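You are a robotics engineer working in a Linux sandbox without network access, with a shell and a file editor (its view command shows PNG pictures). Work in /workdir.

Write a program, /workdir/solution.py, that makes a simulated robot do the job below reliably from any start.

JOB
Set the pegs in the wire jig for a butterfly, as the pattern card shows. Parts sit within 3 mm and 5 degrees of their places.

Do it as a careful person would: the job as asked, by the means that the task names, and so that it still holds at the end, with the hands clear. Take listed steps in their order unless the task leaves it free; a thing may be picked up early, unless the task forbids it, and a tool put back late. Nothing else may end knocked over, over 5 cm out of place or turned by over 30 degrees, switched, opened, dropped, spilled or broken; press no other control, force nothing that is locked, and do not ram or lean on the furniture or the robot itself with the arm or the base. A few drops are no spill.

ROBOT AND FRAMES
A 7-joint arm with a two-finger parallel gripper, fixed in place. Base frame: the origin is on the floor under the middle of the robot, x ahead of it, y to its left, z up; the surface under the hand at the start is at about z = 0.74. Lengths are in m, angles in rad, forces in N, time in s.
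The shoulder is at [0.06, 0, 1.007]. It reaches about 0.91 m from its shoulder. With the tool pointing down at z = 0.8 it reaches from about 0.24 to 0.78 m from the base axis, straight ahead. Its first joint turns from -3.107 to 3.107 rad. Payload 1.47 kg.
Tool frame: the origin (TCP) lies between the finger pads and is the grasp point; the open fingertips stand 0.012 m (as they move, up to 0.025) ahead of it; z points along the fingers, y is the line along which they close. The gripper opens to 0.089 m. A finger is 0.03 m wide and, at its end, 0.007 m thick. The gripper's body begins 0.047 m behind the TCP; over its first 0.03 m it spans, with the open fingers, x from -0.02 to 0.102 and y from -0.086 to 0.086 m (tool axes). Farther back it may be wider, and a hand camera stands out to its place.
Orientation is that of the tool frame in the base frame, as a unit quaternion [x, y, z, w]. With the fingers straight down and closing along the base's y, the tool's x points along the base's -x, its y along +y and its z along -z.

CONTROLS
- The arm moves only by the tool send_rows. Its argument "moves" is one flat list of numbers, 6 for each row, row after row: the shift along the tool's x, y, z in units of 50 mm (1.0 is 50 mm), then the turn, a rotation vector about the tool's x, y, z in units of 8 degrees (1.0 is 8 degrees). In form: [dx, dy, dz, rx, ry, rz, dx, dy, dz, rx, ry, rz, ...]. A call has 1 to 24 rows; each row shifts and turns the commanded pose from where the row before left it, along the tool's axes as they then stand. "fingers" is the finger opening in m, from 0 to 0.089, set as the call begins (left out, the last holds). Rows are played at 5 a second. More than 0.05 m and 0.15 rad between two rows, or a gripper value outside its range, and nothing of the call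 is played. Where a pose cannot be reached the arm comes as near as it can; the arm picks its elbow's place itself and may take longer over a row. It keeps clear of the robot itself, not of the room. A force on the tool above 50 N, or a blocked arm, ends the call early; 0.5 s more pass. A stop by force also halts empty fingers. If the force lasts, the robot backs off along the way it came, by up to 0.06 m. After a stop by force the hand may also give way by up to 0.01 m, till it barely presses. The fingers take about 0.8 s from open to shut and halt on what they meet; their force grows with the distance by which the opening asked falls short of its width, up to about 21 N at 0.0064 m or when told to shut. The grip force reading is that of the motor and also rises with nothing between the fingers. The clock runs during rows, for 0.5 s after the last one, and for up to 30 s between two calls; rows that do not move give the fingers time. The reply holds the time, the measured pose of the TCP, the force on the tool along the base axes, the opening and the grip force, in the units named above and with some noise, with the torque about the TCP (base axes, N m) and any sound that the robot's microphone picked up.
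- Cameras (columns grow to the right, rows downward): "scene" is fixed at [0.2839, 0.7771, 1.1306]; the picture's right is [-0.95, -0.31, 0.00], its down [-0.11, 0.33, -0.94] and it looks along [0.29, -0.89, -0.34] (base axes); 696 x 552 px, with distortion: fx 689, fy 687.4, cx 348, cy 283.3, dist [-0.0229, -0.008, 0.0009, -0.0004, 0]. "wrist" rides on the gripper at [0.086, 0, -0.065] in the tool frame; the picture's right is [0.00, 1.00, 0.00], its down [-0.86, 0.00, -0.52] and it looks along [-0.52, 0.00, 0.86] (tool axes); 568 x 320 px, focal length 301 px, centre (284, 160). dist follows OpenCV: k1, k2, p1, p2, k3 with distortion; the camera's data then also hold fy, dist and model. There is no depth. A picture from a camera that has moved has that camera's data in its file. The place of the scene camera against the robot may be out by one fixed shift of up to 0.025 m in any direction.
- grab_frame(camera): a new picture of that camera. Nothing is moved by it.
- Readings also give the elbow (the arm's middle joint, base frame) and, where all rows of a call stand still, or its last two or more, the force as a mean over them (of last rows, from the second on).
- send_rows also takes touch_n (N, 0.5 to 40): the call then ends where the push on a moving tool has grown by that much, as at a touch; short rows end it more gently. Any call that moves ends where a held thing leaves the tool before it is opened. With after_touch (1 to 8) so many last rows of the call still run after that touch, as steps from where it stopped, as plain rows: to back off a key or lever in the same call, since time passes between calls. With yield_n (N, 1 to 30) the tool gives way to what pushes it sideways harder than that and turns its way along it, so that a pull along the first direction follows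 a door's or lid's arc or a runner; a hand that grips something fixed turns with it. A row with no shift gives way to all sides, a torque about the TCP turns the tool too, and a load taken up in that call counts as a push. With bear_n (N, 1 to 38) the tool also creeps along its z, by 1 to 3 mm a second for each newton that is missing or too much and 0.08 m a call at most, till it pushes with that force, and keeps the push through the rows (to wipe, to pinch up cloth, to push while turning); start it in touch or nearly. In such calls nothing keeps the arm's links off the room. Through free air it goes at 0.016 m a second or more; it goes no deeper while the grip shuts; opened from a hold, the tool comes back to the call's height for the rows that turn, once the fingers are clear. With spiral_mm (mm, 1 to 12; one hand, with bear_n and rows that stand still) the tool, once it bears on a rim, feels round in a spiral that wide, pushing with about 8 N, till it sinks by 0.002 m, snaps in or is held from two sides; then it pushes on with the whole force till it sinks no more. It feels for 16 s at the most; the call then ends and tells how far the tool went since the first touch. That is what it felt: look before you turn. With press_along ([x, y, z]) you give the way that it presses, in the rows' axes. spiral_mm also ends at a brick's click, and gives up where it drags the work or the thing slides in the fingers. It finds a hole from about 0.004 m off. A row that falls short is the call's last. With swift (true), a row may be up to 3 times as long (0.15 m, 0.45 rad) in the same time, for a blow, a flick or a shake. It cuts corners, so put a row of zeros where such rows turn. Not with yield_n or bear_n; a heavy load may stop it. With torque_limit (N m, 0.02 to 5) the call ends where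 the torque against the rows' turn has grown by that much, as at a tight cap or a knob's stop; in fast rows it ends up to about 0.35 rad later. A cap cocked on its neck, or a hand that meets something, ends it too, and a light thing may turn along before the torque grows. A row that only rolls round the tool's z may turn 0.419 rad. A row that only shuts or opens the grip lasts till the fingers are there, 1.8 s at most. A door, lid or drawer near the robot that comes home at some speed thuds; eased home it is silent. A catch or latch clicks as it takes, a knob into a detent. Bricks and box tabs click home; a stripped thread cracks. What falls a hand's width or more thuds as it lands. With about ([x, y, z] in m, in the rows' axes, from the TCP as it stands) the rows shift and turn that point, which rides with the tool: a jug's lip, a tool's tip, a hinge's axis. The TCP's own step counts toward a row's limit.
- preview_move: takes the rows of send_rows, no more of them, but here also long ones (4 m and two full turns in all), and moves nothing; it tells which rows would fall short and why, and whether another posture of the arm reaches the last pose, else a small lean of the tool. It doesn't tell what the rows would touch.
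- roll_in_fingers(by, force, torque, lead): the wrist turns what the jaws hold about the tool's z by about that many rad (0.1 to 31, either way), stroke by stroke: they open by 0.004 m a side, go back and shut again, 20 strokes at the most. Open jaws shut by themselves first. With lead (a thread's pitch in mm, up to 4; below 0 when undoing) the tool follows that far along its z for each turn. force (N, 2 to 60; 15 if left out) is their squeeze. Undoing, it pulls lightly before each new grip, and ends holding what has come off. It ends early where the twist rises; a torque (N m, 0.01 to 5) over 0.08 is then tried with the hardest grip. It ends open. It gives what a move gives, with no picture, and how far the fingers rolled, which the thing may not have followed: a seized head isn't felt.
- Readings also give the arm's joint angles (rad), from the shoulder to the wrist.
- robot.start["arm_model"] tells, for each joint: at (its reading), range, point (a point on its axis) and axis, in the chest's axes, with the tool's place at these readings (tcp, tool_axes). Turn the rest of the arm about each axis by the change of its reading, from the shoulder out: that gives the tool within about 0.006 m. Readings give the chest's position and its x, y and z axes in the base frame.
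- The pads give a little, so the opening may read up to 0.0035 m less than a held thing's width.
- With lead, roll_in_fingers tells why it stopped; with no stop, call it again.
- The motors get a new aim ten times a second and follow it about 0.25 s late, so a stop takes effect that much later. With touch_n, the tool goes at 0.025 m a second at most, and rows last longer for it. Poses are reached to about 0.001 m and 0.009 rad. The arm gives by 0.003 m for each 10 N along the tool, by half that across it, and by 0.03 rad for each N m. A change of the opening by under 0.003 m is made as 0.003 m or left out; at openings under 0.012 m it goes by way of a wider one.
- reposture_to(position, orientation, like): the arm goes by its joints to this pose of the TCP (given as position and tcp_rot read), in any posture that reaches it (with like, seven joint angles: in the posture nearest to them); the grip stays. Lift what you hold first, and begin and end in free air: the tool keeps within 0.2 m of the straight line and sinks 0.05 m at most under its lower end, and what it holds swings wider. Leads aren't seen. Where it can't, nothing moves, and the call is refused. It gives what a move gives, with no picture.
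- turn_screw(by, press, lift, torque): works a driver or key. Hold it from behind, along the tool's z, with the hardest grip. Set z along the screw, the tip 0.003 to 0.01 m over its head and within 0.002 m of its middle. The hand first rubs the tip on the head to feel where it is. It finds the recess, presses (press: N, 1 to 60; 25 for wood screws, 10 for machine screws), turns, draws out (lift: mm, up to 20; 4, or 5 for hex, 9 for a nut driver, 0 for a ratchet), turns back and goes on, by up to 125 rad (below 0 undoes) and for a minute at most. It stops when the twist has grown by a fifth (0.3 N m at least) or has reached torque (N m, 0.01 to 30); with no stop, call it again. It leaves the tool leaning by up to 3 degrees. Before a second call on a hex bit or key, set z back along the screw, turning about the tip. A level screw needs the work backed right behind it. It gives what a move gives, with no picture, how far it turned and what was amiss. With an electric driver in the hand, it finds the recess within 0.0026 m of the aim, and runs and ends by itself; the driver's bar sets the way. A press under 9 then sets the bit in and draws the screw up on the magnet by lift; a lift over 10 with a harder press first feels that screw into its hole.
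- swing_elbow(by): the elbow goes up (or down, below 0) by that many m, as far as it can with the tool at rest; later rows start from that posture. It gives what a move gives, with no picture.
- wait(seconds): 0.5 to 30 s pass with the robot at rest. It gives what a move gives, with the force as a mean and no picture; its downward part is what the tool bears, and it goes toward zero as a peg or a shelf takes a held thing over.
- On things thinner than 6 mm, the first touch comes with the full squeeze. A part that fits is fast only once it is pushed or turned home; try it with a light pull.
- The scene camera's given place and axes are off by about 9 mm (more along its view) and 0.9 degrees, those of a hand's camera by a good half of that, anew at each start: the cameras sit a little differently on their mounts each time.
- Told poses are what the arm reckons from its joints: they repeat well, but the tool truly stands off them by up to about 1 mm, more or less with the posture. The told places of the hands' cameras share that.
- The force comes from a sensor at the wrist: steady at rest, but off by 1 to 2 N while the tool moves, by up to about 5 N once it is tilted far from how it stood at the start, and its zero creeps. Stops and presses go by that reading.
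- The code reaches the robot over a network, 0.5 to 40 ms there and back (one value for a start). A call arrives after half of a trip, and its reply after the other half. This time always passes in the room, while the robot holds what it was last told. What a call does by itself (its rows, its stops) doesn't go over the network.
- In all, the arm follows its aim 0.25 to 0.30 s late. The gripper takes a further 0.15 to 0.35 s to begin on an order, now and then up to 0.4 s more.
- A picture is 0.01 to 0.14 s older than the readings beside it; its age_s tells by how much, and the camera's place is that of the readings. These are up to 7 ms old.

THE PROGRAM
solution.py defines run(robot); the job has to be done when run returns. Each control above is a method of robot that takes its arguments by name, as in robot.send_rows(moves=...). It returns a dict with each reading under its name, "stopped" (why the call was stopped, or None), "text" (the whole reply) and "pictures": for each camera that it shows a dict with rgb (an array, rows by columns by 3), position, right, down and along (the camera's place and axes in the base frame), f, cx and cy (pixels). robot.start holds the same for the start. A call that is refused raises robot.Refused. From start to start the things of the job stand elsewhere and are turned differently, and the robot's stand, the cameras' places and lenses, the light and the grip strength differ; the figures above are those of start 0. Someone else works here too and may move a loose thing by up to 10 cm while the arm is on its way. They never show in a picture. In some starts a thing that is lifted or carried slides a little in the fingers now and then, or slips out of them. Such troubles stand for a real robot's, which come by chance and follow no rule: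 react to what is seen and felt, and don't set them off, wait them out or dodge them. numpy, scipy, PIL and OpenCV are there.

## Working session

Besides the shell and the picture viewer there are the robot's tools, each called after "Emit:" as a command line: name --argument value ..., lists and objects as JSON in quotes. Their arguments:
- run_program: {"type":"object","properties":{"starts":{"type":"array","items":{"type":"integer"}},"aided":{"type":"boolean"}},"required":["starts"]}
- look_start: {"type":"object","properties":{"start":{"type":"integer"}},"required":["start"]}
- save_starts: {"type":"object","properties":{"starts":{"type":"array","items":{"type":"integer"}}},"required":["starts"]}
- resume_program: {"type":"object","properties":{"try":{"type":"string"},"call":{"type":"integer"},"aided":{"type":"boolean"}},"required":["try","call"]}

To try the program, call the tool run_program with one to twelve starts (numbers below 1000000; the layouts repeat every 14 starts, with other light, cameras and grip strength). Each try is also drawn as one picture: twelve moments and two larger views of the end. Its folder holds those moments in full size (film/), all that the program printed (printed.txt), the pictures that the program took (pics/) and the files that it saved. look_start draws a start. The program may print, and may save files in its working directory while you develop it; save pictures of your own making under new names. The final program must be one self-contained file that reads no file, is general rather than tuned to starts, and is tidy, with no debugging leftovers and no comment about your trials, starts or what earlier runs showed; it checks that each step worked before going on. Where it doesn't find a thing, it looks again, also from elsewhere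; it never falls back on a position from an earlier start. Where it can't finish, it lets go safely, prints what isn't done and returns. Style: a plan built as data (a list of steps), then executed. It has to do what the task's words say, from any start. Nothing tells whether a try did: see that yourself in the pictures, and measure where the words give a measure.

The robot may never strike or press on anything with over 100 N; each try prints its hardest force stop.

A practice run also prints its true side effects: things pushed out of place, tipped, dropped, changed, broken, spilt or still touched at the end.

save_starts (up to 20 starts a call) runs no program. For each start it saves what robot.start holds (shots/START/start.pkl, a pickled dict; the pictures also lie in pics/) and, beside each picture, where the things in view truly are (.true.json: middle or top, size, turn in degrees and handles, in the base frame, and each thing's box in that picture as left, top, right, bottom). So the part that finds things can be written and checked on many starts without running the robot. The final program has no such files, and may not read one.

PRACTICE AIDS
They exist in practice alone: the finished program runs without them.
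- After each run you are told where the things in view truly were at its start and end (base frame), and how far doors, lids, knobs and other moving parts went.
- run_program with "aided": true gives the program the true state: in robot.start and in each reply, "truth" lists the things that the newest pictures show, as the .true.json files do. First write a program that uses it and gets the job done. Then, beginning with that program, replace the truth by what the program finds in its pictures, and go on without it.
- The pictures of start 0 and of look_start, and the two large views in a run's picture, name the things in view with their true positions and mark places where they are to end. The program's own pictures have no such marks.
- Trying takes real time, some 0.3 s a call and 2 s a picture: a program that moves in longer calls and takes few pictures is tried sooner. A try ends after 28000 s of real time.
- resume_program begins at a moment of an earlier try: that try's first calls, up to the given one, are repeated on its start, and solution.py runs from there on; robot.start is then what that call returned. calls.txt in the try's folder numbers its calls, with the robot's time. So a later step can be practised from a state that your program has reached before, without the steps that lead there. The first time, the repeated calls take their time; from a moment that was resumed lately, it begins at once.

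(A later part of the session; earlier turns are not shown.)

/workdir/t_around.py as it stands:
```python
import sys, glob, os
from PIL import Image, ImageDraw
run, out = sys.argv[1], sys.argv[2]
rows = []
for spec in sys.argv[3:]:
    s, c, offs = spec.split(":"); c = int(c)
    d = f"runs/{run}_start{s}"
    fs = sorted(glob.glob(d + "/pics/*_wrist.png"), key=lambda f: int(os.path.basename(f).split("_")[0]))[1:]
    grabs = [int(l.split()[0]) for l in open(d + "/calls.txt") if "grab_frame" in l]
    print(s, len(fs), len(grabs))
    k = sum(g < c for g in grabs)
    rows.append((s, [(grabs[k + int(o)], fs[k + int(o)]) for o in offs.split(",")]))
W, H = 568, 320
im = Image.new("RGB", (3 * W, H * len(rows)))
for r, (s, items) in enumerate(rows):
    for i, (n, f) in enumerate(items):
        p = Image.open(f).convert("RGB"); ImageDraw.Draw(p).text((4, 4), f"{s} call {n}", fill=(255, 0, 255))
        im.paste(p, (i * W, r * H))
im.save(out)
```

View /workdir/runs/040_start323/film.png

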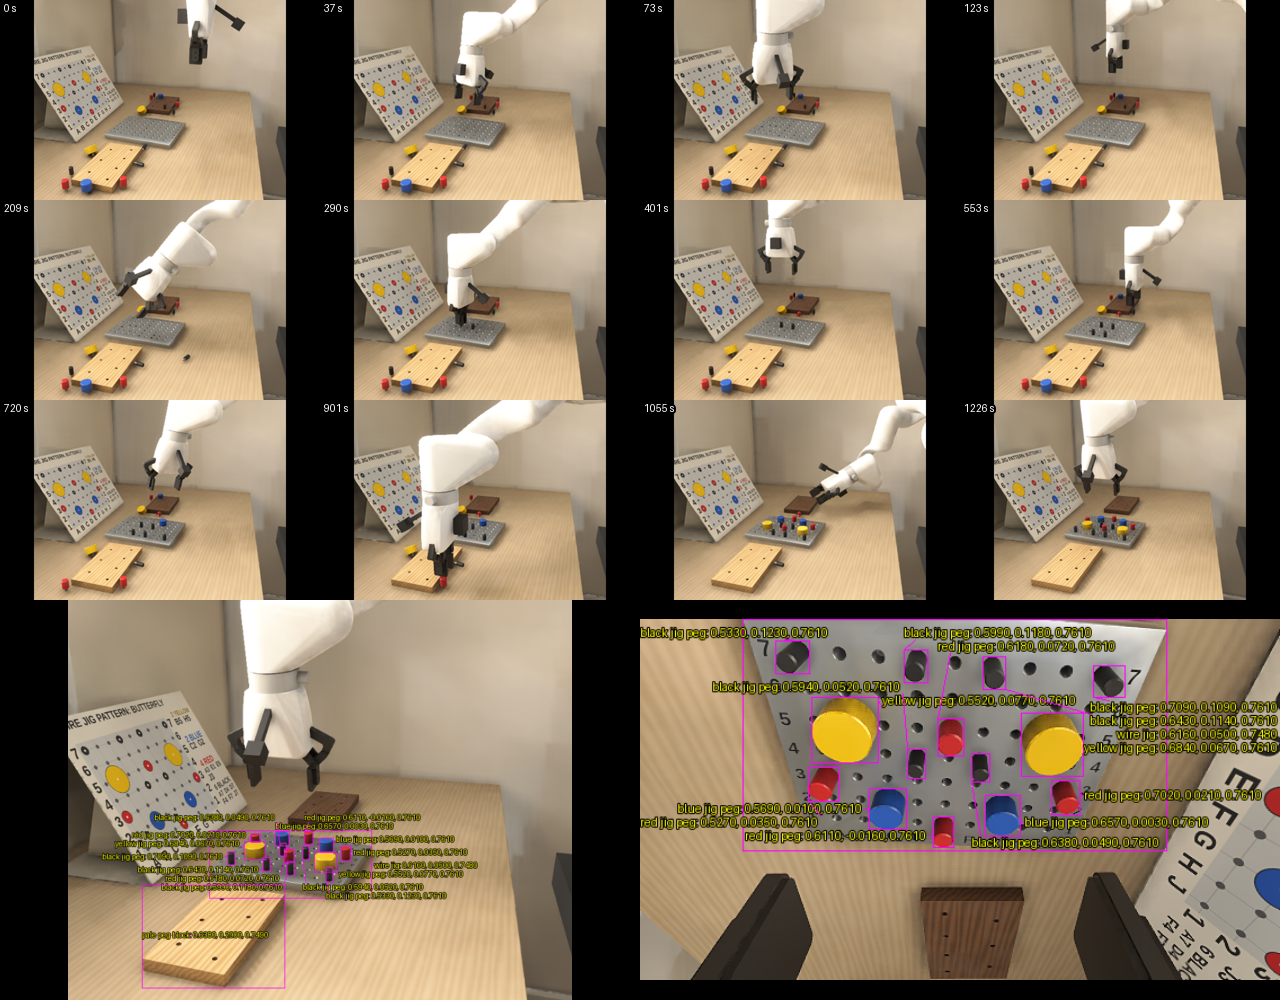

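```bash
cd /workdir && python3 t_around.py 040 /tmp/b1.png 316:363:-2,-1,0 318:262:-3,-2,-1 320:455:-2,-1,0 && python3 t_around.py 040 /tmp/b2.png 321:313:-2,-1,0 323:399:-2,-1,0 323:498:-2,-1,0
```

```text
316 120 120
318 124 124
320 128 128
321 122 122
323 150 150
323 150 150
```

View /tmp/b1.png

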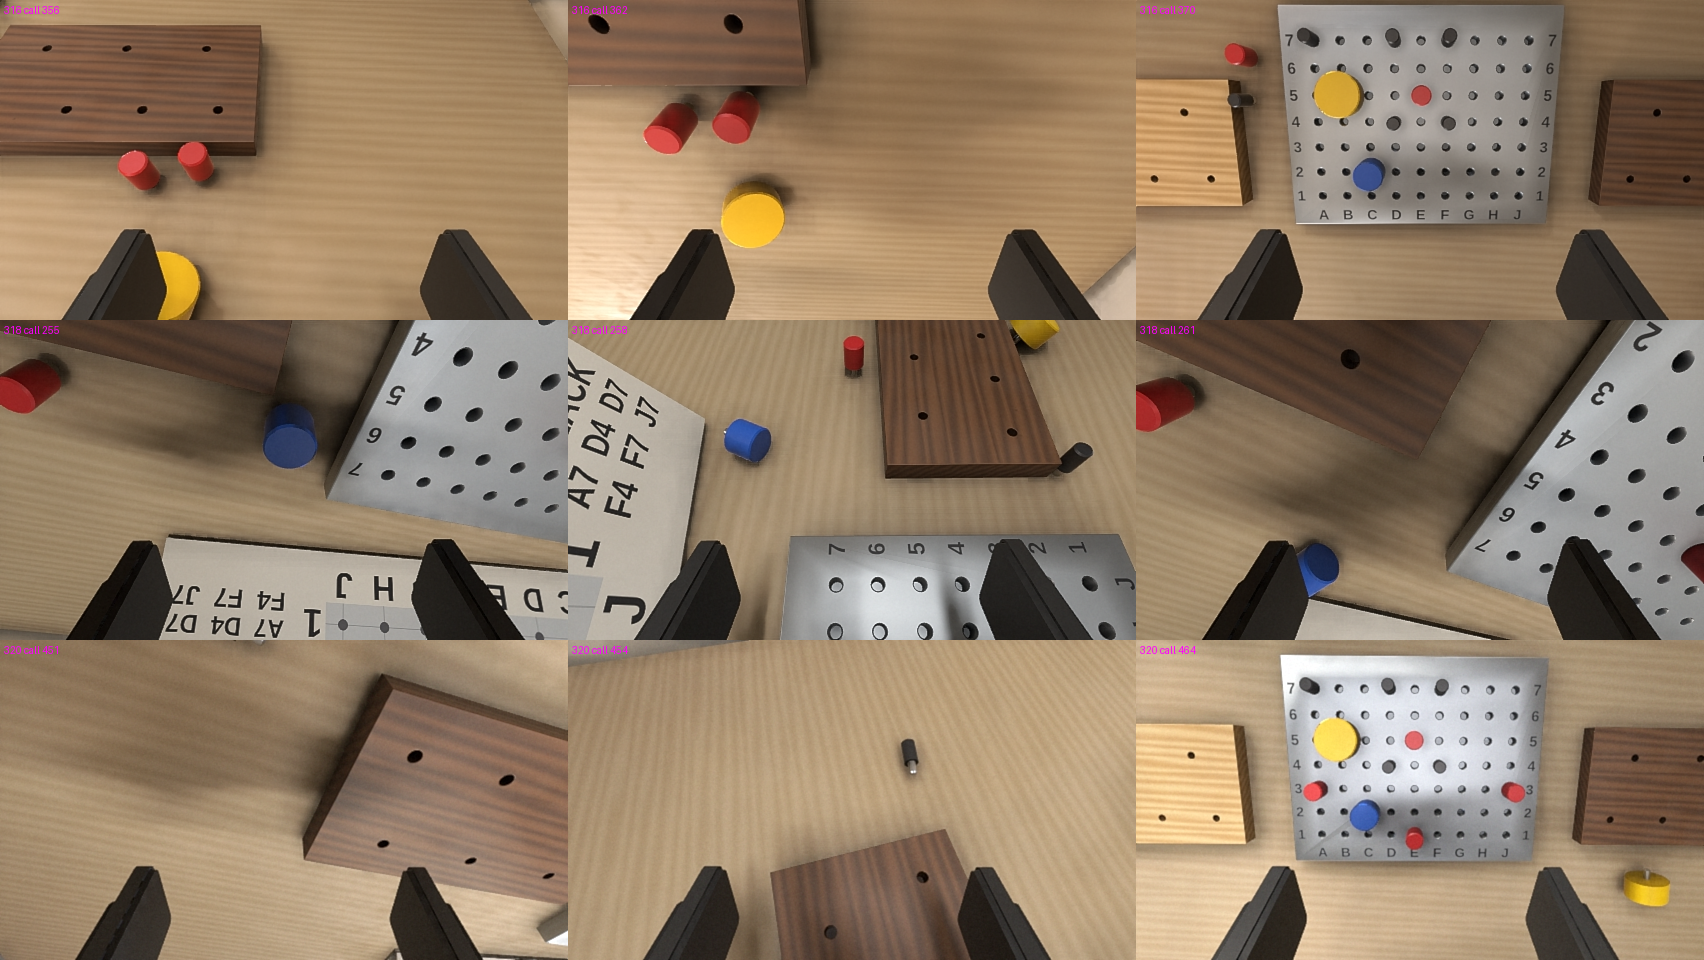

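View /tmp/b2.png

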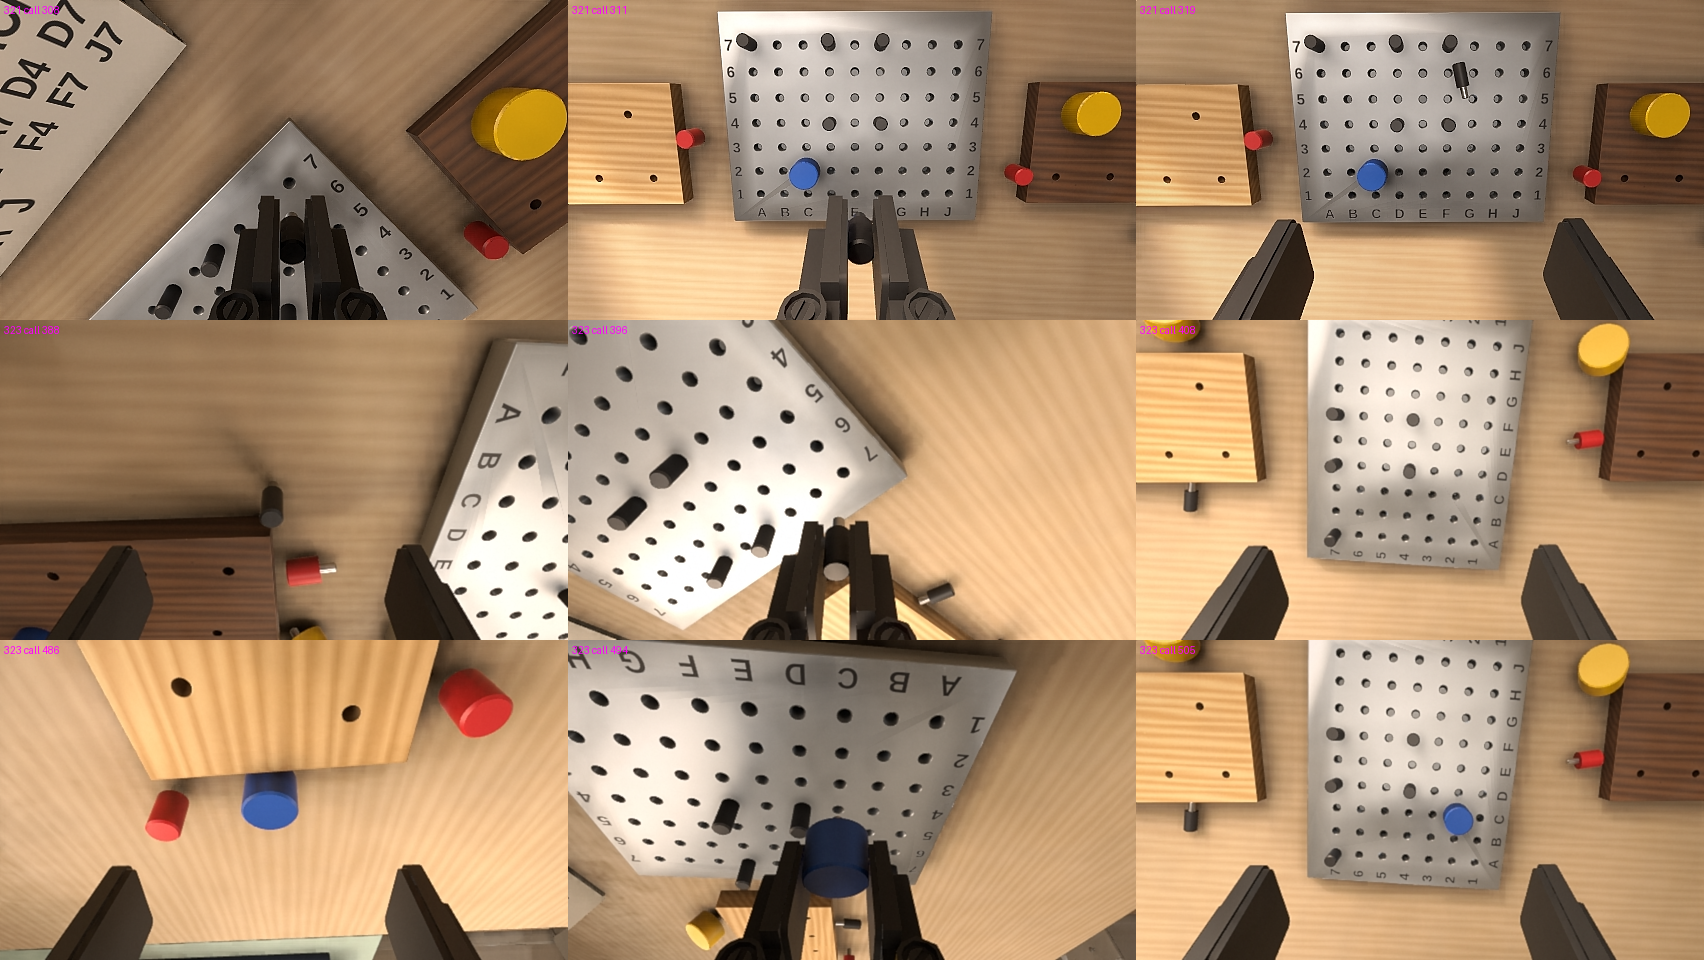

